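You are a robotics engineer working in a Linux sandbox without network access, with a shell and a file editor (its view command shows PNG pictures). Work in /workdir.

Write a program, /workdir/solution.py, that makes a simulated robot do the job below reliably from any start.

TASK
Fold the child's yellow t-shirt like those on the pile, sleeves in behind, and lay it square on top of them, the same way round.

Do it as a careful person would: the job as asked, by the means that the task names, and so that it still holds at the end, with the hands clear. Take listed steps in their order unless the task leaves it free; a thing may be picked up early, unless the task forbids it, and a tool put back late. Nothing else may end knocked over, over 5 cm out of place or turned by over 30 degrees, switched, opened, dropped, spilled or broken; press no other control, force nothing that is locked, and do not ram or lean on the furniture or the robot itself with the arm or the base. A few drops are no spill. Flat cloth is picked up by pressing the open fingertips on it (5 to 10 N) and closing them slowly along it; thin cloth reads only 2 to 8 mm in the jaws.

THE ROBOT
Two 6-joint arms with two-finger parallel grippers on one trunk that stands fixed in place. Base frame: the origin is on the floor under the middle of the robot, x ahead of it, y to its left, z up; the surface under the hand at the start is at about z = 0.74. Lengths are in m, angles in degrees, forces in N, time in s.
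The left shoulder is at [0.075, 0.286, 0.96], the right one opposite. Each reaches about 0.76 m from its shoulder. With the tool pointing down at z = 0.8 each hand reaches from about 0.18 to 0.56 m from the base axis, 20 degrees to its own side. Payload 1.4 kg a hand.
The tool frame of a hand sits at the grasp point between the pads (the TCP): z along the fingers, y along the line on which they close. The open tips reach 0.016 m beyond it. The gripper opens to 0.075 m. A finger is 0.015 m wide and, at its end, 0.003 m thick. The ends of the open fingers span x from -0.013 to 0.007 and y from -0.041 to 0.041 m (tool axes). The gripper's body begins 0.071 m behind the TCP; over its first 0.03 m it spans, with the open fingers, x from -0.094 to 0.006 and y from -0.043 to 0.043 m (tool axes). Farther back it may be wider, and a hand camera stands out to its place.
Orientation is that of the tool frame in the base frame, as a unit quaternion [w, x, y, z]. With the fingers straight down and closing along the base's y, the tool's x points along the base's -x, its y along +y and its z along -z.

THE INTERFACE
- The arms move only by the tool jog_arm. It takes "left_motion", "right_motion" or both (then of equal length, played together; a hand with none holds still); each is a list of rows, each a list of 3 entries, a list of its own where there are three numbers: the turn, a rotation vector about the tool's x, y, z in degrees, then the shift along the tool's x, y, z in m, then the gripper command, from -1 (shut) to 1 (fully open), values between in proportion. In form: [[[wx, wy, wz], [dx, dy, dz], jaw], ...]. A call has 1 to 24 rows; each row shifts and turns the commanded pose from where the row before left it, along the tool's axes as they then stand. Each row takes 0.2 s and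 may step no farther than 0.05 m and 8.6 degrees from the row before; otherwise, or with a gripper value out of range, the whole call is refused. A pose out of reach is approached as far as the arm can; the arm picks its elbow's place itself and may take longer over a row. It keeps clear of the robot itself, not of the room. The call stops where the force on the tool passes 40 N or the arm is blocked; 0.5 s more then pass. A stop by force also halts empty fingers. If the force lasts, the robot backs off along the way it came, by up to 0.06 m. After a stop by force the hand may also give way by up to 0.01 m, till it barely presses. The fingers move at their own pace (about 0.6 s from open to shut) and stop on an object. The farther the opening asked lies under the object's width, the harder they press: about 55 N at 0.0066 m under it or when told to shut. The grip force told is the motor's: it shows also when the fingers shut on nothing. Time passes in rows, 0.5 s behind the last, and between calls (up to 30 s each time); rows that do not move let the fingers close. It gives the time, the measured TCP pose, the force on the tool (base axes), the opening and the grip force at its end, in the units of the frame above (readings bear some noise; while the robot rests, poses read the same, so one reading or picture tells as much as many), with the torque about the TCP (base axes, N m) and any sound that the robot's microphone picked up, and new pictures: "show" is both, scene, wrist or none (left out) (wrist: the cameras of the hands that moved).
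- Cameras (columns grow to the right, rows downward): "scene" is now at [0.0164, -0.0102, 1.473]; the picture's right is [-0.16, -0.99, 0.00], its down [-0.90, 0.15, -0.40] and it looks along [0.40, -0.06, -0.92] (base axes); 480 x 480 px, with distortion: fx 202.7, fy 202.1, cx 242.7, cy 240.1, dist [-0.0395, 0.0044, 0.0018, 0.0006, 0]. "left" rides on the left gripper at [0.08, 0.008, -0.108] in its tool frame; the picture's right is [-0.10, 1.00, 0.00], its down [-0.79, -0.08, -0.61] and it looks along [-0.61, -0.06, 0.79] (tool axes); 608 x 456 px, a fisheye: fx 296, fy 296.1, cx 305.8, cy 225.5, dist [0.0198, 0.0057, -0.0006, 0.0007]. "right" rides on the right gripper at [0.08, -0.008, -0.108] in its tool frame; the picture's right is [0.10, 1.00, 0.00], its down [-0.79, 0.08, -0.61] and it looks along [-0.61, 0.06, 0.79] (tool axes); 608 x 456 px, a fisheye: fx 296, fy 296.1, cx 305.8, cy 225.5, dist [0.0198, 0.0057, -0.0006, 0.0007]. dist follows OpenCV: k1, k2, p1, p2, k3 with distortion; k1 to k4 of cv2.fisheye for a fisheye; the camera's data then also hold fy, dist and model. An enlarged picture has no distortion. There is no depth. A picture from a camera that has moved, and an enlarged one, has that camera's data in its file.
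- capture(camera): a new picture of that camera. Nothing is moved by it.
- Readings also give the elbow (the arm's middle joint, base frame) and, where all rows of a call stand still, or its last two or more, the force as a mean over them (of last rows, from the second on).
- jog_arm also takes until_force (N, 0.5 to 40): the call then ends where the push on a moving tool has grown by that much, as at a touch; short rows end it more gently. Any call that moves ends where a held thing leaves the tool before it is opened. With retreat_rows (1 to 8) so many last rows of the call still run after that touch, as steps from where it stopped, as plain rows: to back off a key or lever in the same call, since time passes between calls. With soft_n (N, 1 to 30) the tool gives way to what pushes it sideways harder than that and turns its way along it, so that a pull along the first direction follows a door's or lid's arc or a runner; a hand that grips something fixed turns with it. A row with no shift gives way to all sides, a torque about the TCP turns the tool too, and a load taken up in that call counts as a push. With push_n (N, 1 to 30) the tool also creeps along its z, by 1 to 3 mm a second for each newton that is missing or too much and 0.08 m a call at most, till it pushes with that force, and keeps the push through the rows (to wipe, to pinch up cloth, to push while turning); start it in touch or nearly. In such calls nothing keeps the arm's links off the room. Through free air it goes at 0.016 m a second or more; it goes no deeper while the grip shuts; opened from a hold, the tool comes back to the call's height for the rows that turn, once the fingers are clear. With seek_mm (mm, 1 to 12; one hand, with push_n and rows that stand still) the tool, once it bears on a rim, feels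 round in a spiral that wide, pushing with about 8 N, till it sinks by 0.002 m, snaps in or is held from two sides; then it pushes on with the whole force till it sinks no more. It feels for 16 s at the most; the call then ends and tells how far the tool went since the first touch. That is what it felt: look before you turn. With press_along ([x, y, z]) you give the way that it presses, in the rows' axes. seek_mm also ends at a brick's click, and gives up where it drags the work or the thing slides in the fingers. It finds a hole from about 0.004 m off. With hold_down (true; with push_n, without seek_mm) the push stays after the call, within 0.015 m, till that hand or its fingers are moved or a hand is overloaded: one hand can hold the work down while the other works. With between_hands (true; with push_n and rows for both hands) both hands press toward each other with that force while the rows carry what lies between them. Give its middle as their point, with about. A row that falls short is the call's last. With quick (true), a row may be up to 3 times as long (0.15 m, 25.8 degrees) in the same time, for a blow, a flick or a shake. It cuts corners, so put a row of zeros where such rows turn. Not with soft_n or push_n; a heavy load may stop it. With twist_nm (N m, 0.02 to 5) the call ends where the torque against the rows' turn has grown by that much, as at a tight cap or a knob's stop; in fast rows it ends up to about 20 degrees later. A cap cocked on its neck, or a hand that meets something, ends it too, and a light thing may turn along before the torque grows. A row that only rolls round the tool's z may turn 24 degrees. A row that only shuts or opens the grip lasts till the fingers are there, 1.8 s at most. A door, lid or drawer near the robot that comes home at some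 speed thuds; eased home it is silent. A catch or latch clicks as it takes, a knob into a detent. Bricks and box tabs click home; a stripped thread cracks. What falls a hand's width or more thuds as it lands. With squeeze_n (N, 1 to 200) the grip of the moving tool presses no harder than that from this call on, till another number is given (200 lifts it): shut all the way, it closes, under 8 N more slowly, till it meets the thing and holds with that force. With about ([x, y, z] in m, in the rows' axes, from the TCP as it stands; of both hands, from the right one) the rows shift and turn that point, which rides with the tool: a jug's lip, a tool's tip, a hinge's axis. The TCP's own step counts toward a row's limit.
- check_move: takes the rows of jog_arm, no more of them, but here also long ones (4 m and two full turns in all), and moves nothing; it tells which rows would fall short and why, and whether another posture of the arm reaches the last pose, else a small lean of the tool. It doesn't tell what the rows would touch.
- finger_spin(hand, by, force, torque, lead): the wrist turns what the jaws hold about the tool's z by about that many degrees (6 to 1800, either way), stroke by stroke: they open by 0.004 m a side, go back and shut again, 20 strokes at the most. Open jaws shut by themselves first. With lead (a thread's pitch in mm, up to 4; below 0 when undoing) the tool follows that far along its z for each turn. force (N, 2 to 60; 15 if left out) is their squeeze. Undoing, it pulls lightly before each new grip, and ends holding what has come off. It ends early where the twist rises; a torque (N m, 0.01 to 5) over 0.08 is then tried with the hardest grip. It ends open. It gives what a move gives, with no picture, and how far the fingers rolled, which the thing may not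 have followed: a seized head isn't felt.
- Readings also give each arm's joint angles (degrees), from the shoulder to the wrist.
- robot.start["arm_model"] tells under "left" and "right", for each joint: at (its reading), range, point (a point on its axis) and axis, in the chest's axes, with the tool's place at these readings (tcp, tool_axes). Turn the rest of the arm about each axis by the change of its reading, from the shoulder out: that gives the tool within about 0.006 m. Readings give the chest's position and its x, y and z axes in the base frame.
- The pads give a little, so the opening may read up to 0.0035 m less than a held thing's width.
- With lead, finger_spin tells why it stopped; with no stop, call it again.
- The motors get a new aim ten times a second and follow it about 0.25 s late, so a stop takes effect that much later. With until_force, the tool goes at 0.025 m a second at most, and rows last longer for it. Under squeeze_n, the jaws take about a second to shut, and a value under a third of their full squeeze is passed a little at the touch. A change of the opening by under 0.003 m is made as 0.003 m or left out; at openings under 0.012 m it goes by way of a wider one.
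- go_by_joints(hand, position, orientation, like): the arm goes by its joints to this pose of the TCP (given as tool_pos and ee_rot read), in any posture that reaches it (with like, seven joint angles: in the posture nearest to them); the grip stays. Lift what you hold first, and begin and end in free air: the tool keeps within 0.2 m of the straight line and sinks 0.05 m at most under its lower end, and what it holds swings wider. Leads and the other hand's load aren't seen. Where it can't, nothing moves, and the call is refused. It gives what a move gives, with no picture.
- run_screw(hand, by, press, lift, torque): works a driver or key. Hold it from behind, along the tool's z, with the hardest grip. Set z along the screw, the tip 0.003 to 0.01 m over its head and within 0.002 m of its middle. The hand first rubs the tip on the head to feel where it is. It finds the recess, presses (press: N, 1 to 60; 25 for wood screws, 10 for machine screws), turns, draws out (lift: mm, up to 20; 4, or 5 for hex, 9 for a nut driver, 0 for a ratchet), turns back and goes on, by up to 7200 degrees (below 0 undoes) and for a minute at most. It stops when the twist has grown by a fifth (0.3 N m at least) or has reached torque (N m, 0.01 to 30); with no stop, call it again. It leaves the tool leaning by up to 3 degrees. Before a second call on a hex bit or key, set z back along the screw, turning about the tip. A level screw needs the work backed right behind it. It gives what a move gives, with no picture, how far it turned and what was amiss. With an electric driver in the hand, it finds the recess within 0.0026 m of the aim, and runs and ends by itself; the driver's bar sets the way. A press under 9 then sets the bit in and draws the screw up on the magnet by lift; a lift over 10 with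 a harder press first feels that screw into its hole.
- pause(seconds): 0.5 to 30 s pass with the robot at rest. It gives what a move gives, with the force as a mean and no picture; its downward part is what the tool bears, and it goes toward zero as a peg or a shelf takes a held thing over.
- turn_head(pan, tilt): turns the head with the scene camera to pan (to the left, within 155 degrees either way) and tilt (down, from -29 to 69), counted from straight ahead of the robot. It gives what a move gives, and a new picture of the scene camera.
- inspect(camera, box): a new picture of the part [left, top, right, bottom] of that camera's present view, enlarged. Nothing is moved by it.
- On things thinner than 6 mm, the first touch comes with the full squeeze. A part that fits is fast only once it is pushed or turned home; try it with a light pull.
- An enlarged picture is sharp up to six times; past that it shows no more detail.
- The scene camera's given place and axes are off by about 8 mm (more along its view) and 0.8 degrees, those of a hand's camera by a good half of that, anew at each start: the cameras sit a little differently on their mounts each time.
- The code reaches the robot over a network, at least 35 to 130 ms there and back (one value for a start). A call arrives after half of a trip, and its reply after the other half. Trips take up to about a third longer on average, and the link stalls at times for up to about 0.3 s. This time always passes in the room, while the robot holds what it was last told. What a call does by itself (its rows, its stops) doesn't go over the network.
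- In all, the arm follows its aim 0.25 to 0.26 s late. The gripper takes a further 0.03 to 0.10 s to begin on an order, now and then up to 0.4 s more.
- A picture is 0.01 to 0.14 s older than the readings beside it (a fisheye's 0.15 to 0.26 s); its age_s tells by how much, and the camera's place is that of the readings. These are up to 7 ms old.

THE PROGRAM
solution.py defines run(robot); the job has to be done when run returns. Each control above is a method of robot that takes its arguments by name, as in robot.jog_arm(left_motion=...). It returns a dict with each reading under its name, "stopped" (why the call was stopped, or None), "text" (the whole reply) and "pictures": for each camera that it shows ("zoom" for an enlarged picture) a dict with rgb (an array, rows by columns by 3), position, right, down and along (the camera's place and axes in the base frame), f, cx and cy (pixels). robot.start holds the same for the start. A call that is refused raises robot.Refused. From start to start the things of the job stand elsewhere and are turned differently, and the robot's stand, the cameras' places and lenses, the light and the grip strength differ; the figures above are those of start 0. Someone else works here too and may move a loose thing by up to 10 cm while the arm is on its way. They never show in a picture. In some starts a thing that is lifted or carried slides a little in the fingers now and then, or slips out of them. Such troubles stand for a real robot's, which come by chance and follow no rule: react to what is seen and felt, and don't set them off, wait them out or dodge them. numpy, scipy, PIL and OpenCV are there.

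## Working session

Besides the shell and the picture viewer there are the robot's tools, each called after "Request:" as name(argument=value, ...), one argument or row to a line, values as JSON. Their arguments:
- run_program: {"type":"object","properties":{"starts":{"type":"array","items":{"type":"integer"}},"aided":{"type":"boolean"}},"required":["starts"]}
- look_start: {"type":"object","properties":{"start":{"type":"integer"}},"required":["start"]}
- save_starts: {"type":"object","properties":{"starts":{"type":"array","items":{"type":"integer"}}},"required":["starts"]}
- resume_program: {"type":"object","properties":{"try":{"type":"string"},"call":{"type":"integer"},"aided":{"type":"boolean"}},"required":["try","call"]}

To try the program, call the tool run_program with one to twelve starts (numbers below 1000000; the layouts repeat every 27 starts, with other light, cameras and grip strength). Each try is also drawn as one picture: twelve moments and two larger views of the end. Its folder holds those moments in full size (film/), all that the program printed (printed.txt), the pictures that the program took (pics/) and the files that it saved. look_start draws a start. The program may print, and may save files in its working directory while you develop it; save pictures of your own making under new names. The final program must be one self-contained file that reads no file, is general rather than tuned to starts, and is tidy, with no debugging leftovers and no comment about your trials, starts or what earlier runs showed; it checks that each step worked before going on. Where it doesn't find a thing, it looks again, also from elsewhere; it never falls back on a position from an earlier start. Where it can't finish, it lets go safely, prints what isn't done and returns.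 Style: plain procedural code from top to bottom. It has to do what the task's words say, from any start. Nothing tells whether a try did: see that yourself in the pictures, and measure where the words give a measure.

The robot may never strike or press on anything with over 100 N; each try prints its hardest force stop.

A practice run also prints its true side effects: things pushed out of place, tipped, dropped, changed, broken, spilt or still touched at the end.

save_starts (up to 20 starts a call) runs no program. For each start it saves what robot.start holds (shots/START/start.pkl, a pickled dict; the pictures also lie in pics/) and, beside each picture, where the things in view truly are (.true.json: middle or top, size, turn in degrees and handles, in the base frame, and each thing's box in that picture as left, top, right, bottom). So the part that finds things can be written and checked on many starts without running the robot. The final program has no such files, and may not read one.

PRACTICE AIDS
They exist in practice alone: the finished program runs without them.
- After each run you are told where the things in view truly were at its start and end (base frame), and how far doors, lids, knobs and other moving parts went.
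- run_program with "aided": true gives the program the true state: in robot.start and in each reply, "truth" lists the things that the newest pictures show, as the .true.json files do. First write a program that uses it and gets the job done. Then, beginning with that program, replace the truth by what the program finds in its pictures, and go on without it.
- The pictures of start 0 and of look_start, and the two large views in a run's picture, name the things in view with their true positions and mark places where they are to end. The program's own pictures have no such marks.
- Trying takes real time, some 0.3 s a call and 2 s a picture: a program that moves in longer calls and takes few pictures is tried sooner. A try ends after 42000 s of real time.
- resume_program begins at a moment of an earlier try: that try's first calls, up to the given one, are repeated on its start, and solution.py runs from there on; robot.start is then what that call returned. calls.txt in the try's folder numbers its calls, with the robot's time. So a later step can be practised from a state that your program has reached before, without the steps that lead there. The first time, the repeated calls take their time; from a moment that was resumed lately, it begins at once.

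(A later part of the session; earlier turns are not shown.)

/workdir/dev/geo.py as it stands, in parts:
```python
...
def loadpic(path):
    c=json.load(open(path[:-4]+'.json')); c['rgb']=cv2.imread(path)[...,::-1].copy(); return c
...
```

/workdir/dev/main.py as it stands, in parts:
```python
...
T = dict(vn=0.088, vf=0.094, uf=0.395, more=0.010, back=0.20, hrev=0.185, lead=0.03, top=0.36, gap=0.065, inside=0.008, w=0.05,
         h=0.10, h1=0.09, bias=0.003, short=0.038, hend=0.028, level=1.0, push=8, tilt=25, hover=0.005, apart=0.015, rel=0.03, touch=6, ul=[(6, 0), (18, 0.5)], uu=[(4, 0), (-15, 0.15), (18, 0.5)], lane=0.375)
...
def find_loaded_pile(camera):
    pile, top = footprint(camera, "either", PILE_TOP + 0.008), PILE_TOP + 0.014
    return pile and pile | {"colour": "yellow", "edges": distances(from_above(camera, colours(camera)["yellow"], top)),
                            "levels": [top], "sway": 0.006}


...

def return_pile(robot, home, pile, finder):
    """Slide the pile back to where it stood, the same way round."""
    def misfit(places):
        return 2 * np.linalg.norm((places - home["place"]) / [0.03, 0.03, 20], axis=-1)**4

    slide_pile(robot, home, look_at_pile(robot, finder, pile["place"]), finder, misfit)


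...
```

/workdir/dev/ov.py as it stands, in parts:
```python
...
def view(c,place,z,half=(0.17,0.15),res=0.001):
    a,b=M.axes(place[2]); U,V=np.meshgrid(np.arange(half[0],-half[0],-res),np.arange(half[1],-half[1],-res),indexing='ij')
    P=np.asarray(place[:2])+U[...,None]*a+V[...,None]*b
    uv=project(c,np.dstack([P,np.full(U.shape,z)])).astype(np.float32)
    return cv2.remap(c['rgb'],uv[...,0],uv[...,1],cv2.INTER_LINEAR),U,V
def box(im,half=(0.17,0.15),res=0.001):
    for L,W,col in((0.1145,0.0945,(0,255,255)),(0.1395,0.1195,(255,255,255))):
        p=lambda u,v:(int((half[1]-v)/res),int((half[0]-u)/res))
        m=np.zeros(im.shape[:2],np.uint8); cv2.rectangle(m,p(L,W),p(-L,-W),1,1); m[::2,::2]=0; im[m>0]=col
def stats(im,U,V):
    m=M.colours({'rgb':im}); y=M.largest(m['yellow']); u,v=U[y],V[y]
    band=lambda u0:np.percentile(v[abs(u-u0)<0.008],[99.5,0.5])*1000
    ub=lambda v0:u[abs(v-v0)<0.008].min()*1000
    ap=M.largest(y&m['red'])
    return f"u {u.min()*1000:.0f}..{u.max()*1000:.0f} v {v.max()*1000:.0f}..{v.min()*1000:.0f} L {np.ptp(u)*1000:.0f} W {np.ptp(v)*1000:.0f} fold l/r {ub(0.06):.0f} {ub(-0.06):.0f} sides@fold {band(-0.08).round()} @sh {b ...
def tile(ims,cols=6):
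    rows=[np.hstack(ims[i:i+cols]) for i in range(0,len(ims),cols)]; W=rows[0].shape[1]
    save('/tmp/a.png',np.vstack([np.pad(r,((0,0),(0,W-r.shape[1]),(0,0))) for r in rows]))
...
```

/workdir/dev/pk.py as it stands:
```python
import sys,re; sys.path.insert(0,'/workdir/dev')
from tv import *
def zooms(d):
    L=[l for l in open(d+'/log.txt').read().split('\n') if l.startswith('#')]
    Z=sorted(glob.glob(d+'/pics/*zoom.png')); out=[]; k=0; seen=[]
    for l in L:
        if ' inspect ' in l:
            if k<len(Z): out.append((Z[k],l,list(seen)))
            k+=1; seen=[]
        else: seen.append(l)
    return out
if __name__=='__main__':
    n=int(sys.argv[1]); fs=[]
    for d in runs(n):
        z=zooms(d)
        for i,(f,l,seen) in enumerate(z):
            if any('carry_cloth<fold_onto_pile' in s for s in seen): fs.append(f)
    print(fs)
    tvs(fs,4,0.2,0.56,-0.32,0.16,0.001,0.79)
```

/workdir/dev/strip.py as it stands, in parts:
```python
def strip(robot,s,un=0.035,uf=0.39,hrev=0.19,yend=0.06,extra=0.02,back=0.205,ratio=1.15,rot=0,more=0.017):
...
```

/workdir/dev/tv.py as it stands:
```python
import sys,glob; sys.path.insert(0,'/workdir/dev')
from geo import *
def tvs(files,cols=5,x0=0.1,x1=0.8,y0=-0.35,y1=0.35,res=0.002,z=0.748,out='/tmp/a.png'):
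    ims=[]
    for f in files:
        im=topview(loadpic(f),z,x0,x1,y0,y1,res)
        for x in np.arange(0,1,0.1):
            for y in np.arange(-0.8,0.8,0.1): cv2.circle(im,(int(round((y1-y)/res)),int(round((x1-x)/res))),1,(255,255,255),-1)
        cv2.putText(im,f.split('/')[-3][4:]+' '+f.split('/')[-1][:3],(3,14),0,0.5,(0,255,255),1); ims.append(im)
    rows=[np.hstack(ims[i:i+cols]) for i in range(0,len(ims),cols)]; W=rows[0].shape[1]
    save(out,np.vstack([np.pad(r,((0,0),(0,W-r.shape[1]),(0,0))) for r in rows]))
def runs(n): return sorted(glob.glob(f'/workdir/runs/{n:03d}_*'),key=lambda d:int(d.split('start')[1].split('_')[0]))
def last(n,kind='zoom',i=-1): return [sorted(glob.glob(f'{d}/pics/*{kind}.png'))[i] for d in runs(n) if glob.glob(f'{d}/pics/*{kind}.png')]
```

View /tmp/a.png

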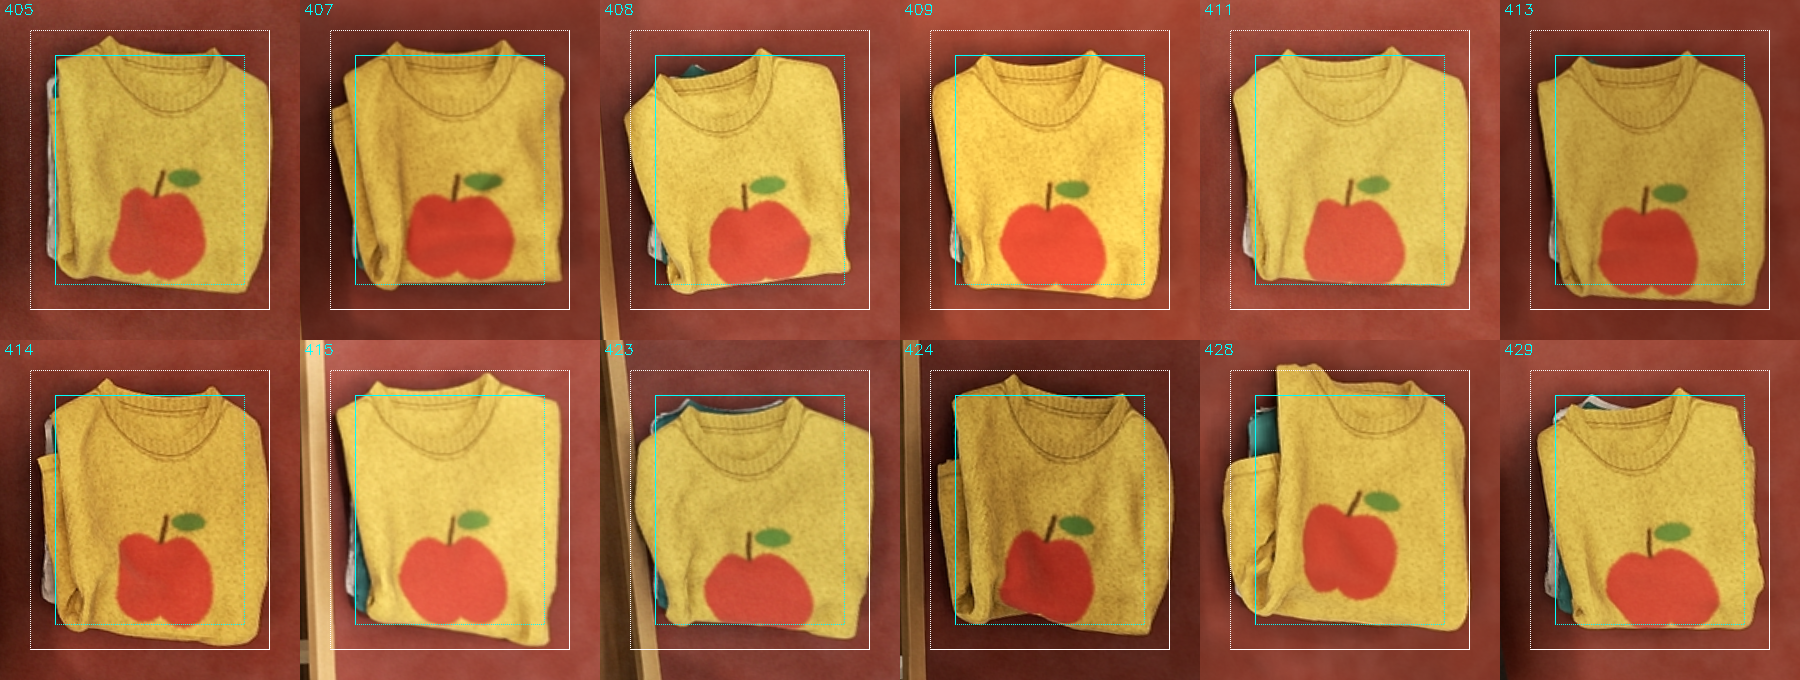

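```bash
cd /workdir; cat > dev/pl.py <<'E'
import sys,re,glob
from tv import runs
for d in runs(int(sys.argv[1])):
    args=[a for a in sys.argv[2:] if a.isdigit()]
    if args and d.split('start')[1] not in args: continue
    fit=''; flags=''; out=[[],[]]; ph=0; home=''
    for l in open(d+'/log.txt'):
        l=l.replace('np.float64','').replace('array','').replace("'",'').strip()
        if 'fold_onto_pile' in l: ph=1; flags=''
        if '> find_pile' in l and not home and 'place' in l: home=l.split('place:')[1].split(']')[0]
        if 'STOP' in l and 'as much as was asked' not in l: flags+=' STOP'+l.split()[0]
        if 'TEXT' in l: flags+=' short'
        if '> hand_error' in l: fit=re.sub(r'\s+',' ',re.sub(r'[(),.]( |\])',r'\1',re.sub(r'[()]','',l[14:])))
        if '> push_pile' in l: out[ph].append('  '+re.sub(r'[(,] ',' ',l[13:-1]).replace('made ','')+' '+fit.split(' ',1)[1].replace('ok ','')+flags); flags=''
        if '> look_at_pile' in l:
            t=re.sub(r'\s+',' ',re.sub(r'[(),]','',l[15:]).replace('err ntdeg','E'))
            if 'E' in t: out[ph][-1]+=' -> '+t
    print('==',d[-3:],'home',home,'pushes',len(out[0]),len(out[1]))
    for ph,k in enumerate('io'):
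        if k in sys.argv[2:]: print('\n'.join(out[ph]))
E
cd dev; python3 pl.py 36; python3 pl.py 36 o 408 423 407 409 428
```

```text
== 405 home  [0.416, -0.511, 9.409 pushes 3 5
== 407 home  [0.45, -0.464, 28.711 pushes 6 6
== 408 home  [0.345, -0.445, 3.265 pushes 6 14
== 409 home  [0.424, -0.45, -14.564 pushes 8 5
== 411 home  [0.359, -0.451, -11.649 pushes 5 5
== 413 home  [0.348, -0.438, 10.842 pushes 8 3
== 414 home  [0.407, -0.412, -3.589 pushes 3 3
== 415 home  [0.566, -0.33, -20.689 pushes 3 3
== 423 home  [0.52, -0.524, -20.763 pushes 6 12
== 424 home  [0.526, -0.356, 23.693 pushes 3 7
== 428 home  [0.382, -0.274, 10.306 pushes 14 3
== 429 home  [0.419, -0.447, -24.107 pushes 3 6
== 407 home  [0.45, -0.464, 28.711 pushes 6 6
  rFw(6,-0)@180/5/8.9+2 [ 1. -17. 9] [-0 0.1 -4.2] [0.91 0.57] -> [ 0.36 -0.212 66.56 ] E [-21. -1.] 12.3
  rF(6,38)@0/4/4.2+11 [28. 3. 7] [-0 0 5.9] [0.89 1.3 ] short short -> [ 0.421 -0.151 50.953] E [ 43. -19.] -4.1
  rFw(6,-0)@270/5/16.5+11 [ 2. -25. 1] [-0 0 -2.2] [0.77 0.89] -> [ 0.447 -0.283 -18.351] E [-10. -29.] -5.3
  hindered rFw(18,-0)@270/-3/16.5+15 [ 1. -5. 3] [-0 0.1 -3.1] [0.84 0.79] STOP#178 -> [ 0.445 -0.399 14.403] E [-45. 12.] -5.6
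  rFw(6,-0)@270/0/6.0+15 [-10. 10. -7] [ 0 0 -0.5] [0.81 0.89] -> [ 0.462 -0.487 13.353] E [29. -5.] -1.1
  rF(6,-38)@90/-5/2.7+15 [ 42. 24. -13] [0.1 0.2 1.1] [0.77 1.34] -> [ 0.452 -0.446 33.923] E [14. -4.] 10.1
== 408 home  [0.345, -0.445, 3.265 pushes 6 14
  rFw(6,-0)@180/-2/12.4-4 [-11. 1. 12] [-0.1 0 -2.2] [0.96 0.95] -> [ 0.376 -0.256 116.401] E [-3. 15.] 3.6
  rFw(6,-0)@180/5/16.5-3 [-9. 8. 10] [-0 0.1 -2.3] [0.86 1.44] -> [ 0.372 -0.413 77.867] E [-2. 3.] 19.8
  rFw(6,-0)@90/7/7.4-2 [-6. 17. 10] [0 0.1 1.1] [0.92 1.65] -> [ 0.312 -0.378 51.736] E [-3. -2.] 10.1
  rFw(6,-0)@90/7/1.5-1 [-1. 15. 4] [0.1 0.1 0.7] [0.87 1.21] -> [ 0.299 -0.366 48.208] E [3. 1.] 4.0
  rFw(6,-0)@90/7/0.7-2 [-0. 15. 5] [0.1 0.1 0.6] [0.88 1.03] -> [ 0.293 -0.361 47.72 ] E [1. 0.] 2.9
  rFw(6,-0)@90/7/1.5-3 [-0. 14. 5] [0.1 0.1 1 ] [0.89 1.1 ] -> [ 0.282 -0.349 45.006] E [ 0. -0.] 4.8
  rFw(6,-0)@90/7/0.6-3 [ 1. 15. 6] [0.1 0.1 1.2] [0.91 1.11] -> [ 0.28 -0.346 43.288] E [-2. -1.] 1.0
  rFw(6,-0)@90/7/0.5-2 [-0. 14. 5] [0.1 0.1 0.8] [0.91 1.12] -> [ 0.278 -0.341 42.717] E [-0. -1.] 2.0
  rFw(6,-0)@90/7/0.5-2 [ 1. 15. 5] [0.1 0.2 0.8] [0.92 1.03] -> [ 0.276 -0.337 42.072] E [-1. -2.] 1.9
  rFw(6,-0)@90/7/3.6-2 [-0. 15. 6] [0.1 0.2 0.7] [0.93 1.08] -> [ 0.264 -0.301 26.703] E [ 2. -9.] 2.5
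  rF(6,-38)@270/4/4.7-3 [-13. 22. -14] [ 0.1 0 -3 ] [0.92 0.66] -> [ 0.28 -0.347 1.969] E [ 2. -1.] -11.4
  rFw(6,-0)@90/1/15.4-4 [ 2. 9. -7] [ 0.1 -0 1.3] [0.99 1.07] -> [ 0.286 -0.194 -3.537] E [-1. 3.] 5.3
  rF(6,-38)@270/-5/4.7-3 [ 6. 23. -26] [ 0 0 -0.8] [0.87 1.02] -> [ 0.292 -0.249 20.868] E [9. 0.] 7.8
  rFw(6,-0)@270/5/3.2-7 [-21. 16. -3] [0.1 0 9 ] [0.68 1.01] -> [ 0.294 -0.273 4.083] E [-7. -5.] -5.7
== 409 home  [0.424, -0.45, -14.564 pushes 8 5
  rFw(6,-0)@180/5/8.1+6 [ 3. -16. 16] [0 0.1 5.3] [0.72 0.98] -> [ 0.349 -0.243 54.963] E [4. 3.] 1.6
  rF(6,-38)@270/4/4.7+4 [-15. 1. -10] [ 0.2 -0 2.2] [0.77 1.38] -> [ 0.386 -0.298 22.519] E [ 19. -15.] -18.8
  unseen rFw(6,-0)@270/2/16.5-3 BAD [-12. -1. -0] [ 0.1 0 20.6] [0.69 1.92] -> [ 0.386 -0.298 22.853] E [-160. -34.] 24.1
  rFw(6,-0)@270/2/16.5-3 BAD [-12. -2. 0] [ 0.1 0 20.6] [0.7 1.95] -> [ 0.431 -0.469 0.299] E [10. 14.] 1.2
  rFw(6,-0)@90/7/2.3-7 [ 7. -14. 5] [-0.1 0 2.8] [0.91 0.95] -> [ 0.432 -0.46 -7.324] E [-14. -2.] 3.8
== 423 home  [0.52, -0.524, -20.763 pushes 6 12
  rFw(6,-0)@180/-3/8.9-2 [-8. -2. 7] [-0.1 0.1 -0.9] [0.96 0.87] -> [ 0.369 -0.305 96.727] E [26. 6.] -12.0
  rFw(6,-0)@0/5/8.1-2 [3. 9. 9] [ 0.1 -0 -1.4] [0.99 0.74] -> [ 0.374 -0.242 85.4 ] E [-18. 0.] 20.2
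  rFw(6,-0)@0/5/6.0+5 [5. 7. 4] [ 0.1 -0 -0.4] [1 0.8] -> [ 0.394 -0.192 65.835] E [-5. -8.] 0.4
  rF(6,-20)@270/7/4.2+7 [-2. -1. -5] [ 0.9 0.1 -1.7] [0.9 1.18] -> [ 0.435 -0.241 29.434] E [ 23. -13.] -15.5
  rFw(6,-0)@270/1/16.5-2 [-8. 3. 3] [0.2 0.1 1.7] [0.62 1.9 ] -> [ 0.484 -0.41 4.143] E [ 12. -22.] -13.5
  unseen rFw(6,-0)@270/-4/3.6-7 BAD [-22. 8. -25] [ 0 0 17.3] [0.89 1.11] -> [ 0.484 -0.41 4.219] E [-36. 3.] -10.3
  rFw(6,-0)@270/-4/3.6-7 BAD [-21. 7. -23] [ 0 0 17.4] [0.88 1.15] -> [ 0.48 -0.449 5.745] E [ 0. -10.] -8.9
  unseen rFw(6,-0)@270/1/12.4-7 BAD [-28. 20. -21] [ 0 -0 17.1] [0.89 1.04] -> [ 0.481 -0.448 5.334] E [-124. -9.] 8.4
  rFw(6,-0)@270/1/12.4-7 BAD [-27. 20. -22] [ 0 -0 17.6] [0.87 1.04] -> [ 0.468 -0.572 -13.547] E [ 1. -14.] -10.0
  rFw(6,-0)@90/7/5.4-8 [-3. 12. 15] [0.3 0 0.4] [0.94 1.18] -> [ 0.486 -0.541 -26.917] E [-17. -5.] 13.3
  rFw(6,-0)@90/1/2.7-1 [0. 6. 4] [ 0.2 0 -0.1] [0.95 1.15] -> [ 0.494 -0.529 -32.132] E [-12. -2.] -3.3
  rF(6,-20)@90/-7/1.5+4 [-8. 3. -1] [0.1 0 0.2] [1 0.68] -> [ 0.494 -0.519 -25.798] E [-6. 5.] -1.3
== 428 home  [0.382, -0.274, 10.306 pushes 14 3
  hindered rFw(6,-0)@90/7/9.7+6 [-2. 6. 27] [0.1 0 7.9] [0.72 1.25] STOP#229 -> [ 0.392 -0.151 50.76 ] E [-33. -37.] 22.3
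  lF(6,20)@180/3/5.4+6 [ 5. -3. 22] [-0 0 -0.3] [0.97 0.69] -> [ 0.344 -0.193 38.634] E [11. -3.] 0.1
  rFw(6,-0)@270/5/8.1+1 [ 2. -43. 10] [ 0 0.1 -0.6] [0.71 1.39] -> [ 0.393 -0.261 7.164] E [-4. 19.] -0.1
```

```bash
cd /workdir/dev; python3 pl.py 36 i 428 409 413 408 | cut -c1-150; python3 pl.py 36 o 405 411 413 414 415 424 429 | cut -c1-150
```

```text
== 408 home  [0.345, -0.445, 3.265 pushes 6 14
  rFw(4,-0)@90/-7/10.6+0 [-5. 15. -9] [0.5 0.7 0.4] [0.98 0.86] -> [ 0.301 -0.347 61.332] E [ -0. -10.] 6.1
  rFw(-15,0)@0/-5/5.4+0 [-3. 12. -6] [ 0.8 0.3 -0.5] [0.98 0.55] -> [ 0.302 -0.285 86.737] E [ 9. 19.] 6.5
  rF(4,38)@0/4/6.7-3 [-2. 9. -8] [-0 -0.2 -0.5] [0.97 0.69] -> [ 0.334 -0.212 72.644] E [ 14. -12.] 6.1
  rFw(4,-0)@0/-3/5.4-8 [-4. 8. -6] [ 0.1 1 -0.3] [0.99 0.76] -> [ 0.332 -0.162 91.849] E [-3. 11.] 5.7
  rFw(4,-0)@180/5/1.9-7 [-4. 2. -7] [1.9 0.5 0.1] [1 0.59] -> [ 0.332 -0.169 89.095] E [-12. -1.] 3.9
  rFw(4,-0)@0/5/2.3-2 [-5. 5. -5] [-0.3 0.3 -0.4] [1 0.62] -> [ 0.338 -0.142 85.028] E [ 5. -4.] 4.0
== 409 home  [0.424, -0.45, -14.564 pushes 8 5
  rFw(4,-0)@90/-5/19.9+0 [4. 1. 1] [-4.7 0 3.9] [0.97 0.72] -> [ 0.366 -0.286 61.14 ] E [-13. 3.] 4.0
  rFw(4,-0)@0/-5/9.7+5 [ 7. -6. 5] [-1.4 0.4 4.4] [1 0.81] -> [ 0.386 -0.188 88.472] E [ 2. -5.] -11.0
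  rFw(4,-0)@0/-2/2.7+4 [ 4. -6. 3] [-2.1 0.6 3.8] [1 0.64] -> [ 0.386 -0.161 98.477] E [0. 0.] 7.0
  rFw(4,-0)@90/7/1.2+4 [ 4. -20. 3] [1.3 1.2 4.1] [1 0.84] -> [ 0.369 -0.163 91.792] E [5. 1.] -0.6
  rFw(4,-0)@180/5/0.5+2 [ 5. -22. 6] [ 1.3 -0.4 3.1] [0.99 1.27] -> [ 0.369 -0.163 91.82 ] E [-5. -1.] 2.0
  rFw(4,-0)@180/5/0.7+4 [ 4. -25. 6] [ 2 -0.2 3.4] [1. 1] -> [ 0.369 -0.163 91.906] E [-7. 0.] 2.8
  rFw(4,-0)@180/5/0.5+7 [ 4. -23. 6] [ 1.5 -0.6 3.1] [0.99 1.26] -> [ 0.369 -0.167 91.235] E [-1. 0.] 1.3
  rFw(4,-0)@0/5/0.7+8 [ 4. -8. 3] [-2.3 0.3 3.1] [1 0.62] -> [ 0.373 -0.156 84.648] E [ 4. -3.] -3.8
== 413 home  [0.348, -0.438, 10.842 pushes 8 3
  rFw(4,-0)@90/-7/8.1+0 [ 5. -19. -2] [-5 -0.7 -0 ] [0.99 0.86] -> [ 0.312 -0.366 58.76 ] E [-3. -8.] 4.7
  rFw(-15,0)@0/-4/6.7+1 [ 6. -28. 0] [-1.4 -0.1 -0.7] [1 0.75] -> [ 0.331 -0.289 83.287] E [14. 9.] 5.8
  rFw(4,-0)@0/2/8.9-4 [ 4. -23. -3] [-3.3 0.2 -0.8] [0.98 0.83] -> [ 0.358 -0.206 71.484] E [-1. -5.] 3.2
  rFw(4,-0)@0/-5/4.2-4 [ 4. -22. -2] [-2.4 -1 -0 ] [0.99 0.78] -> [ 0.365 -0.163 91.67 ] E [2. 1.] 6.1
  rFw(4,-0)@0/5/0.8-5 [ 6. -19. -2] [-4 0.3 -1.4] [0.99 0.54] -> [ 0.366 -0.16 91.333] E [-5. -1.] 2.7
  rFw(4,-0)@180/5/0.7-4 [ -2. -17. -2] [ 2.8 -1.8 -1.1] [1 1.02] -> [ 0.366 -0.16 91.42 ] E [-7. -0.] 2.8
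  rFw(4,-0)@180/5/0.5-2 [ -1. -16. -2] [ 2.5 -1.8 -1.2] [1 1.1] -> [ 0.366 -0.16 91.306] E [-5. -0.] 1.8
  rFw(4,-0)@180/5/0.5+0 [ -1. -16. -1] [ 2.6 -1.8 -1.3] [1 1.08] -> [ 0.365 -0.161 90.534] E [-4. -1.] 1.2
== 428 home  [0.382, -0.274, 10.306 pushes 14 3
  rFw(4,-0)@270/-4/7.4+0 [ 14. -33. 2] [-1.1 5.3 -0.6] [0.96 0.83] short short -> [ 0.412 -0.342 34.953] E [0. 3.] 1.9
  rFw(4,-0)@90/-6/3.2-0 [13. 4. 12] [0.1 1 0.7] [0.99 0.77] -> [ 0.395 -0.333 42.47 ] E [-13. 9.] -7.1
  rFw(4,-0)@0/-6/12.4+5 [29. 0. 7] [3.8 2.7 0.2] [0.97 0.87] short short short -> [ 0.436 -0.213 90.014] E [10. 5.] -2.1
  rFw(-15,0)@90/-4/1.5+1 [ 14. -16. 7] [-0.5 6.8 -0 ] [0.99 0.65] -> [ 0.416 -0.22 97.783] E [6. 6.] 3.0
  rFw(4,-0)@180/6/0.7-1 [ 14. -34. 13] [ 0 4.6 -0.3] [0.99 1.21] -> [ 0.416 -0.22 97.739] E [-7. 0.] 2.7
  rFw(4,-0)@180/6/0.7+2 [ 14. -37. 13] [ 0.9 4.8 -0.2] [0.98 1.23] -> [ 0.416 -0.221 97.428] E [-6. -0.] 2.5
  rFw(4,-0)@0/6/0.7+4 [22. -7. 4] [2.5 3.1 0.5] [0.99 0.8 ] -> [ 0.415 -0.202 98.551] E [11. -1.] 3.9
  rFw(4,-0)@180/-2/4.7-0 [ 17. -41. 10] [ 0.2 4.6 -0.4] [0.99 1.17] -> [ 0.434 -0.237 109.764] E [-9. 11.] 3.1
  rFw(4,-0)@0/6/3.2+3 [23. -3. 8] [2 3.2 0.4] [1 0.81] -> [ 0.428 -0.205 103.191] E [ 1. -2.] 6.0
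  rFw(-15,0)@90/7/1.2+3 [ 21. -19. 5] [2.2 9.4 0.8] [0.99 0.6 ] -> [ 0.399 -0.207 93.948] E [18. -2.] -2.7
  rFw(4,-0)@180/-2/4.2-4 [ 14. -41. 11] [-0.2 3.8 -0.4] [0.99 1.07] -> [ 0.411 -0.233 102.282] E [-13. 10.] 1.2
  rFw(4,-0)@180/6/1.5+1 [ 14. -38. 15] [ 1.4 4.5 -0.3] [0.99 1.24] -> [ 0.411 -0.234 101.627] E [-15. -1.] 5.5
  rFw(4,-0)@180/6/1.5+7 [ 16. -38. 13] [ 1.6 5.2 -0.4] [0.98 1.22] -> [ 0.412 -0.242 101.186] E [-7. -1.] 5.7
  rFw(4,-0)@0/6/2.7+10 [21. -4. 6] [2.5 2.4 0.3] [1 0.64] -> [ 0.413 -0.204 87.201] E [11. -4.] -3.2
== 405 home  [0.416, -0.511, 9.409 pushes 3 5
  rFw(6,-0)@180/-1/7.4-2 [ 2. 37. -8] [ 0.1 -0 6.1] [0.95 0.91] -> [ 0.392 -0.213 91.249] E [9. 2.] 1.9
  rFw(6,-0)@180/5/11.5-6 [ 8. 34. -8] [ 0.1 -0.1 3.8] [0.89 0.75] -> [ 0.374 -0.335 60.988] E [-1. 26.] 12.4
  rFw(6,-0)@90/7/3.2-6 [25. 15. 8] [-0 0.1 6.4] [0.96 1.4 ] -> [ 0.36 -0.329 49.193] E [-17. 1.] 4.4
  rF(6,-38)@270/7/3.6+1 [ -4. 26. -16] [ 0.1 -0 6.5] [0.89 0.68] -> [ 0.363 -0.369 34.691] E [ 0. -23.] 4.2
  rFw(18,-0)@270/3/14.4+1 [ 7. 24. 7] [ 0 -0.1 6 ] [0.94 1.2 ] -> [ 0.406 -0.524 -1.644] E [20. -4.] -4.8
== 411 home  [0.359, -0.451, -11.649 pushes 5 5
  rFw(6,-0)@180/5/12.4-5 [1. 9. 2] [-0. -0. -1] [1 1.18] -> [ 0.343 -0.267 54.354] E [-11. 8.] 12.1
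  unseen rF(6,-38)@270/7/2.3-1 BAD [1. 9. 2] [-0. -0. -1] [1 1.18] -> [ 0.343 -0.266 54.062] E [-23. -2.] 11.1
  rF(6,-38)@270/7/2.3-1 BAD [1. 9. 2] [-0. -0. -1] [1 1.18] -> [ 0.356 -0.294 36.733] E [ 6. -11.] -6.0
  rFw(6,-0)@270/7/11.5-3 [-1. -3. 10] [-0 -0 3.1] [0.95 0.93] -> [ 0.372 -0.388 -14.101] E [-14. -5.] 6.7
  rFw(6,-0)@270/-1/6.0+2 [-7. 6. -4] [ 0.1 -0.1 4.2] [0.93 1.83] -> [ 0.348 -0.453 -17.551] E [ 8. -10.] -7.7
== 413 home  [0.348, -0.438, 10.842 pushes 8 3
  rFw(6,-0)@180/5/14.4+2 [-1. -0. -8] [ 0.1 -0 1.2] [0.87 1.37] -> [ 0.312 -0.315 38.517] E [11. 16.] 3.2
  rF(6,-20)@270/7/3.6-3 [-8. -6. -6] [ 0.1 -0 -2.2] [0.9 0.84] -> [ 0.321 -0.362 10.468] E [ 11. -13.] -8.7
  rFw(6,-0)@270/0/8.1-7 [ 5. -18. -1] [ 0.1 -0.1 1.3] [0.83 1.12] -> [ 0.335 -0.442 5.934] E [-0. -0.] -4.5
== 414 home  [0.407, -0.412, -3.589 pushes 3 3
  rFw(6,-0)@180/5/8.9+0 [9. 9. 1] [ 0.1 -0 -0 ] [0.95 0.94] -> [ 0.356 -0.252 53.603] E [-2. 12.] 5.1
  rF(6,-20)@270/7/1.9+1 [ 8. 1. -0] [ 0 -0 0.8] [0.92 0.58] -> [ 0.373 -0.286 32.38 ] E [ 18. -12.] -11.3
  rFw(6,-0)@270/4/12.4-6 [11. 1. 2] [ 0 -0.1 0.6] [0.73 0.62] -> [ 0.388 -0.406 -8.478] E [ 3. -14.] -3.5
== 415 home  [0.566, -0.33, -20.689 pushes 3 3
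  rF(18,36)@0/5/5.4-2 [24. 2. 0] [-0 -0 -1.6] [0.89 1.21] short -> [ 0.44 -0.108 60.186] E [-3. -8.] -7.5
  rFw(6,-0)@270/3/19.9-1 [ 7. 14. 5] [ 0.2 -0 1.7] [0.87 1.03] -> [ 0.565 -0.275 11.688] E [14. 2.] -3.8
  rF(6,38)@270/7/5.4-7 [11. -4. 11] [ 0.1 -0.1 7 ] [0.93 1.57] -> [ 0.549 -0.311 -16.566] E [-12. -17.] -0.3
== 424 home  [0.526, -0.356, 23.693 pushes 3 7
  rFw(6,-0)@180/2/4.7-2 [-11. -4. 11] [-0.1 0.1 2.2] [1 1.07] -> [ 0.377 -0.204 83.35 ] E [-5. 5.] 5.2
  hindered rF(6,20)@0/5/4.7-0 [ 9. -1. -17] [-0 -0 2.2] [0.99 0.6 ] short -> [ 0.407 -0.159 60.289] E [ 7. -16.] -5.1
  rFw(6,-0)@270/4/16.5-0 [-11. -4. -4] [0.1 0.1 3 ] [0.78 0.89] -> [ 0.493 -0.294 7.682] E [ 3. -10.] -4.7
  rFw(6,-0)@270/-3/6.7-1 [-12. 3. -9] [0 0 3.4] [0.73 1.03] -> [ 0.497 -0.378 18.178] E [ 13. -19.] -4.0
  rFw(6,-0)@90/5/9.7-7 [ 3. 4. -5] [0.1 0.1 4.6] [0.96 1.15] -> [ 0.492 -0.302 -20.356] E [-21. -2.] -3.2
  rFw(6,-0)@90/-7/4.7+2 [ -6. -4. -19] [-0.1 -0 1.2] [0.84 0.91] -> [ 0.499 -0.261 2.095] E [-5. 1.] -1.7
  rFw(6,-0)@270/-3/9.7+4 [-14. -5. -1] [0 0 4.6] [0.63 0.94] -> [ 0.512 -0.371 19.979] E [ 11. -13.] -3.3
== 429 home  [0.419, -0.447, -24.107 pushes 3 6
  rFw(6,-0)@180/6/9.7-1 [12. 6. 8] [0 0 0.4] [0.82 0.93] -> [ 0.327 -0.24 58.399] E [ 8. 15.] 12.5
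  rF(6,38)@0/1/5.4-4 [30. -7. -2] [0 0 9.8] [0.86 1.35] short -> [ 0.362 -0.204 58.549] E [-4. -9.] 3.2
  rFw(6,-0)@180/6/1.9-3 [15. 4. 6] [ 0 -0 0.5] [0.77 0.86] -> [ 0.35 -0.225 57.1 ] E [5. 2.] 6.1
  rF(6,-38)@270/6/2.7-5 [ -6. 11. -16] [ 0.2 -0 1.1] [0.85 1.23] -> [ 0.372 -0.257 31.326] E [ 12. -10.] -13.8
  rFw(6,-0)@270/2/13.4-8 [14. 3. 8] [ 0.1 -0 5.5] [0.71 1.2 ] -> [ 0.417 -0.387 11.075] E [ 5. -5.] -0.4
  rFw(6,-0)@270/7/6.0-8 [ 6. 16. -7] [ 0 -0.1 12.2] [0.81 0.87] -> [ 0.395 -0.447 -20.121] E [ 7. -16.] -0.0
```

```bash
cd /workdir/dev; cat > ne.py <<'E'
import sys,re,numpy as np
from tv import runs
from scipy.spatial.transform import Rotation as R
num=lambda s:[float(x) for x in re.findall(r'-?\d+\.?\d*(?:e-?\d+)?',s)]
rows=[]
for d in runs(int(sys.argv[1])):
    S=[]; ph=0; rot={}; pos={}; place=None
    for l in open(d+'/log.txt'):
        l=l.replace('np.float64','').replace('array','').strip()
        if l.startswith('#'): tag=l
        if 'carry_cloth<fold_onto' in l: ph=1
        if ' q=' in l: q=num(l.split('rot=')[1]); rot[l[0]]=R.from_quat(np.roll(q,-1)).as_matrix(); pos[l[0]]=num(l)[:3]
        if '> hand_error' in l:
            h=l.split("'")[1][0]; ok="'ok'" in l; v=num(l.split("',",2)[2]); last=np.array(v[:6])*ok
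            if ok and not ph and ('push_pile' in tag or 'shifts' in tag): S.append((h,rot[h],last,'shifts' in tag))
        if '> push_pile' in l:
            res=l.split("'")[1]; w=l.split("'")[3]; face,off,L,sl=num(w.split('@')[1].replace('/',' '))
        if '> look_at_pile' in l:
            v=num(l)
            if 'err' in l and ph and res=='made' and h=='r':
                a=np.radians(place[2]+face); n=np.array([np.cos(a),np.sin(a)]); En,Et,Eh=v[3:6]
                true=En-sl+last[:2]@n
                c=[s for s in S if s[0]==h]; nn=max(c,key=lambda s:np.trace(s[1].T@rot[h])); wt=np.array([np.exp(np.trace(s[1].T@rot[h])) for s in c])
                rows.append([face,'w' in w,true,last[:2]@n,nn[2][:2]@n,np.mean([s[2][:2] for s in c],0)@n,(wt@np.array([s[2][:2] for s in c])/wt.sum())@n,Eh,last[5],np.mean([s[2][5] for s in c]),off,L,Et])
            place=v[:3]
A=np.array(rows,float); np.set_printoptions(precision=1,suppress=True)
for f in (0,90,180,270):
  for w in (0,1):
    B=A[(A[:,0]==f)&(A[:,1]==w)]
    if len(B)<2: continue
    e=B[:,2:3]-np.c_[0*B[:,0],B[:,3:7]]
    print(f,w,len(B),'zero/fit/nn/mean/wmean: bias',e.mean(0),'sd',e.std(0),'| hd err',B[:,7].mean().round(1),B[:,7].std().round(1),'with mean yaw',(B[:,7]+B[:,8]-B[:,9]).mean().round(1),(B[:,7]+B[:,8]-B[:,9]).std().round(1),'Et',B[:,12].mean().round())
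E
python3 ne.py 36; grep -c "unseen" ../runs/03[3-6]*/log.txt | grep -v ":0" | tr '\n' ' '; for f in ../runs/03[3-6]*/log.txt; do n=$(grep -c "> find_shirt" $f); [ $n -gt 1 ] && echo $f $n; done
```

```text
0 0 3 zero/fit/nn/mean/wmean: bias [19.4 10.3 14.  17.4 13.8] sd [19.  15.3 10.5 13.9 10.4] | hd err -2.8 4.5 with mean yaw 1.5 9.9 Et -12.0
0 1 2 zero/fit/nn/mean/wmean: bias [ -5.  -13.   -8.   -4.1  -7.1] sd [2.4 3.  1.5 2.7 2.7] | hd err 10.3 9.9 with mean yaw 8.3 9.4 Et -4.0
90 0 2 zero/fit/nn/mean/wmean: bias [ 0.5 -5.5 -5.5  3.1 -1.8] sd [12.2  4.5  6.9 12.2  9.9] | hd err 4.4 5.7 with mean yaw 5.1 7.3 Et 0.0
90 1 15 zero/fit/nn/mean/wmean: bias [ 2.3 -2.6 -5.6 -0.4 -2.5] sd [13.4  6.2  6.5  7.4  7.6] | hd err 3.2 4.3 with mean yaw 3.8 4.5 Et -1.0
180 1 13 zero/fit/nn/mean/wmean: bias [-3.5  2.8 -7.6 -3.7 -6.3] sd [15.3 11.2 11.7 12.4 11.1] | hd err 6.4 7.5 with mean yaw 6.3 7.4 Et 9.0
270 0 10 zero/fit/nn/mean/wmean: bias [ 1.5  9.7 -6.5 -4.6 -5.7] sd [14.1  7.5 10.9 11.4 11.6] | hd err -7.4 8.3 with mean yaw -7.2 9.7 Et -12.0
270 1 19 zero/fit/nn/mean/wmean: bias [ 6.6  6.7 -4.2  0.5 -2.5] sd [11.8  9.8 10.8  7.9  9. ] | hd err -3.9 4.4 with mean yaw -1.8 6.3 Et -8.0
../runs/035_start407/log.txt:1 ../runs/035_start409/log.txt:1 ../runs/035_start410/log.txt:1 ../runs/035_start423/log.txt:4 ../runs/036_start409/log.txt:1 ../runs/036_start411/log.txt:1 ../runs/036_start423/log.txt:2 
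```

```bash
cd /workdir; cat > dev/ovend.py <<'E'
import sys; sys.path.insert(0,'/workdir/dev')
from ov import *
ims=[]
for n in map(int,sys.argv[1:]):
    for d in runs(n):
        z=[a for a in zooms(d) if 'return_pile' in a[1] or 'look_at_pile' in a[1]]
        if not z: continue
        c=loadpic(z[-1][0]); p=M.find_loaded_pile(c)
        if p is None: continue
        L=[l for l in open(d+'/log.txt') if '> look_at_pile' in l][-1].replace('np.float64','').replace('array','')
        place=np.array([float(x) for x in re.findall(r'-?\d+\.?\d*',L)[:3]])
        im,U,V=view(c,place,0.795); print(d[-3:],stats(im,U,V)); box(im); cv2.putText(im,d.split('start')[1],(3,14),0,0.5,(0,255,255),1); ims.append(im)
tile(ims)
E
sed -i "s/ap=M.largest(y&m\['red'\])/ap=M.largest(M.largest(y,hull=True)\&m['red'])/" dev/ov.py; python3 dev/ovend.py 36
```

```text
405 u -119..110 v 122..-107 L 229 W 229 fold l/r -112 -116 sides@fold [111. -96.] @sh [ 120. -100.] apple v 9
407 u -123..122 v 131..-109 L 245 W 240 fold l/r -118 -122 sides@fold [ 110. -107.] @sh [ 127. -102.] apple v -5
408 u -116..114 v 108..-98 L 230 W 206 fold l/r -111 -114 sides@fold [ 87. -93.] @sh [100. -97.] apple v -7
409 u -128..117 v 125..-114 L 245 W 239 fold l/r -121 -128 sides@fold [ 106. -100.] @sh [ 120. -112.] apple v 9
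411 u -117..109 v 121..-108 L 226 W 229 fold l/r -113 -115 sides@fold [ 105. -101.] @sh [ 119. -106.] apple v 4
413 u -126..120 v 126..-110 L 246 W 236 fold l/r -118 -126 sides@fold [ 109. -103.] @sh [ 124. -100.] apple v 13
414 u -129..119 v 123..-110 L 248 W 233 fold l/r -124 -129 sides@fold [ 102. -103.] @sh [ 104. -102.] apple v -7
415 u -138..123 v 109..-104 L 261 W 213 fold l/r -117 -138 sides@fold [ 95. -95.] @sh [ 105. -101.] apple v 10
423 u -124..110 v 121..-113 L 234 W 234 fold l/r -122 -124 sides@fold [  90. -104.] @sh [ 108. -107.] apple v -5
424 u -123..115 v 131..-113 L 238 W 244 fold l/r -116 -123 sides@fold [ 113. -106.] @sh [ 106. -100.] apple v 11
428 u -123..118 v 124..-118 L 241 W 242 fold l/r -122 -116 sides@fold [ 117. -116.] @sh [  82. -102.] apple v 2
429 u -123..115 v 110..-102 L 238 W 212 fold l/r -115 -123 sides@fold [ 92. -90.] @sh [109. -95.] apple v -1
```

View /tmp/a.png

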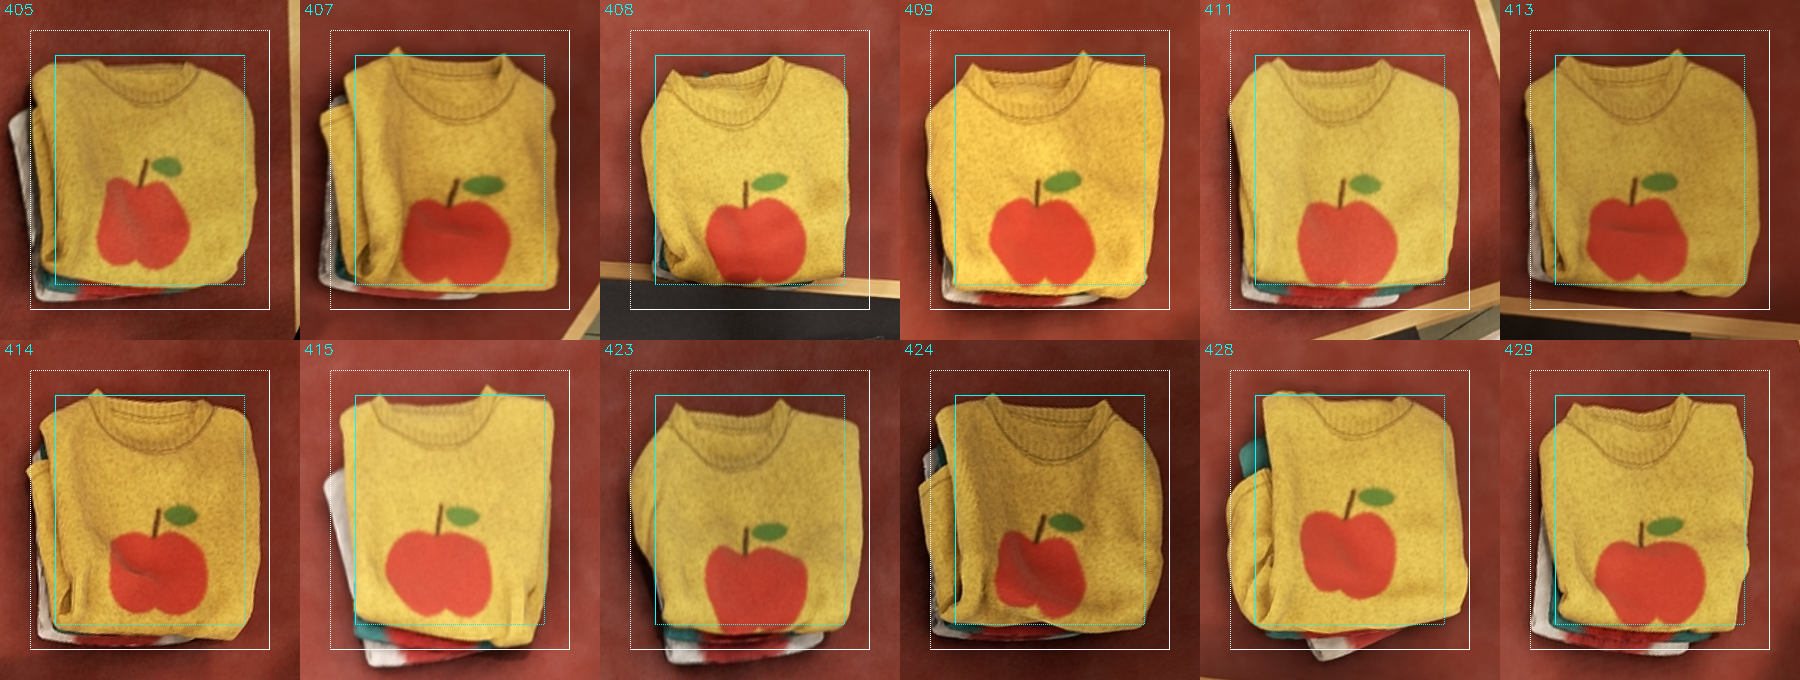

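```bash
cd /workdir; cat > dev/oseq.py <<'E'
import sys; sys.path.insert(0,'/workdir/dev')
from ov import *
ims=[]
for d in runs(int(sys.argv[1])):
    if d.split('start')[1] not in sys.argv[2:]: continue
    z=[a for a in zooms(d) if 'look_at_pile<' in a[1] or 'look_at_pile' in a[1]]
    T=open(d+'/log.txt').read().replace('np.float64','').replace('array',''); T=T[T.index('fold_onto_pile'):]
    L=[l for l in T.split('\n') if '> look_at_pile' in l]; P=['']+[l.split("'")[1][0]+l.split("'")[3] for l in T.split('\n') if '> push_pile' in l]
    z=z[-len(L):]
    for (f,_,_),l,p in list(zip(z,L,P))[:12]:
        place=np.array([float(x) for x in re.findall(r'-?\d+\.?\d*',l)[:3]])
        im,U,V=view(loadpic(f),place,0.795); cv2.putText(im,d[-3:]+' '+p,(3,14),0,0.5,(0,255,255),1); ims.append(im)
tile(ims)
E
python3 dev/oseq.py 36 405 415 428; grep -A30 -m1 "push_pile<slide_pile<return_pile" runs/036_start415/log.txt | grep -v "^#" | cut -c1-110 | sed 's/  */ /g' | head -12
```

```text
 r p=[ 0.35 -0.307 0.779] e=[2. 2. 4.] rot=[ 0. 0. -1.] F=[-1.5, 0.8, 0.6] w=0.0
 r p=[ 0.346 -0.308 0.755] e=[-0. 2. 2.] rot=[ 0. 0. -0.] F=[2.4, -1.4, 3.5] w=0.0
 r p=[ 0.347 -0.294 0.755] e=[-2. -9. -4.] rot=[-1. -1. 2.] F=[2.8, -6.4, 5.3] w=0.0
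 r p=[ 0.323 -0.208 0.758] e=[-7. 3. -1.] rot=[0. 1. 1.] F=[0.8, -0.8, -1.4] w=0.0
 r p=[ 0.331 -0.199 0.757] e=[ 4. 1. -2.] rot=[-1. 0. -1.] F=[0.8, -2.2, -0.9] w=0.0
 r p=[ 0.331 -0.22 0.865] e=[ 9. 2. -2.] rot=[ 1. -2. -2.] F=[0.4, 0.0, -0.7] w=0.0
 > push_pile ('made', 'rF(18,36)@0/5/5.4-2')
 l p=[0.151 0.6 0.998] e=[ 1. -0. -2.] rot=[-1. 0. -0.] F=[0.5, 0.5, -1.2] w=30.0
 r p=[ 0.172 -0.575 1. ] e=[ 2. -6. 6.] rot=[-1. 1. 1.] F=[-1.3, 0.9, -1.0] w=0.0
 l p=[0.151 0.6 0.998] e=[-0. 0. 0.] rot=[0. 0. 0.] F=[0.3, 0.4, -1.2] w=30.0
 r p=[ 0.149 -0.605 1.006] e=[-4. 1. -0.] rot=[0. 0. 0.] F=[0.1, 2.6, -2.1] w=0.0
 > find_loaded_pile {'place': [0.44, -0.108, 60.186], 'length': 0.278, 'width': 0.236, 'sway': 0.006}
```

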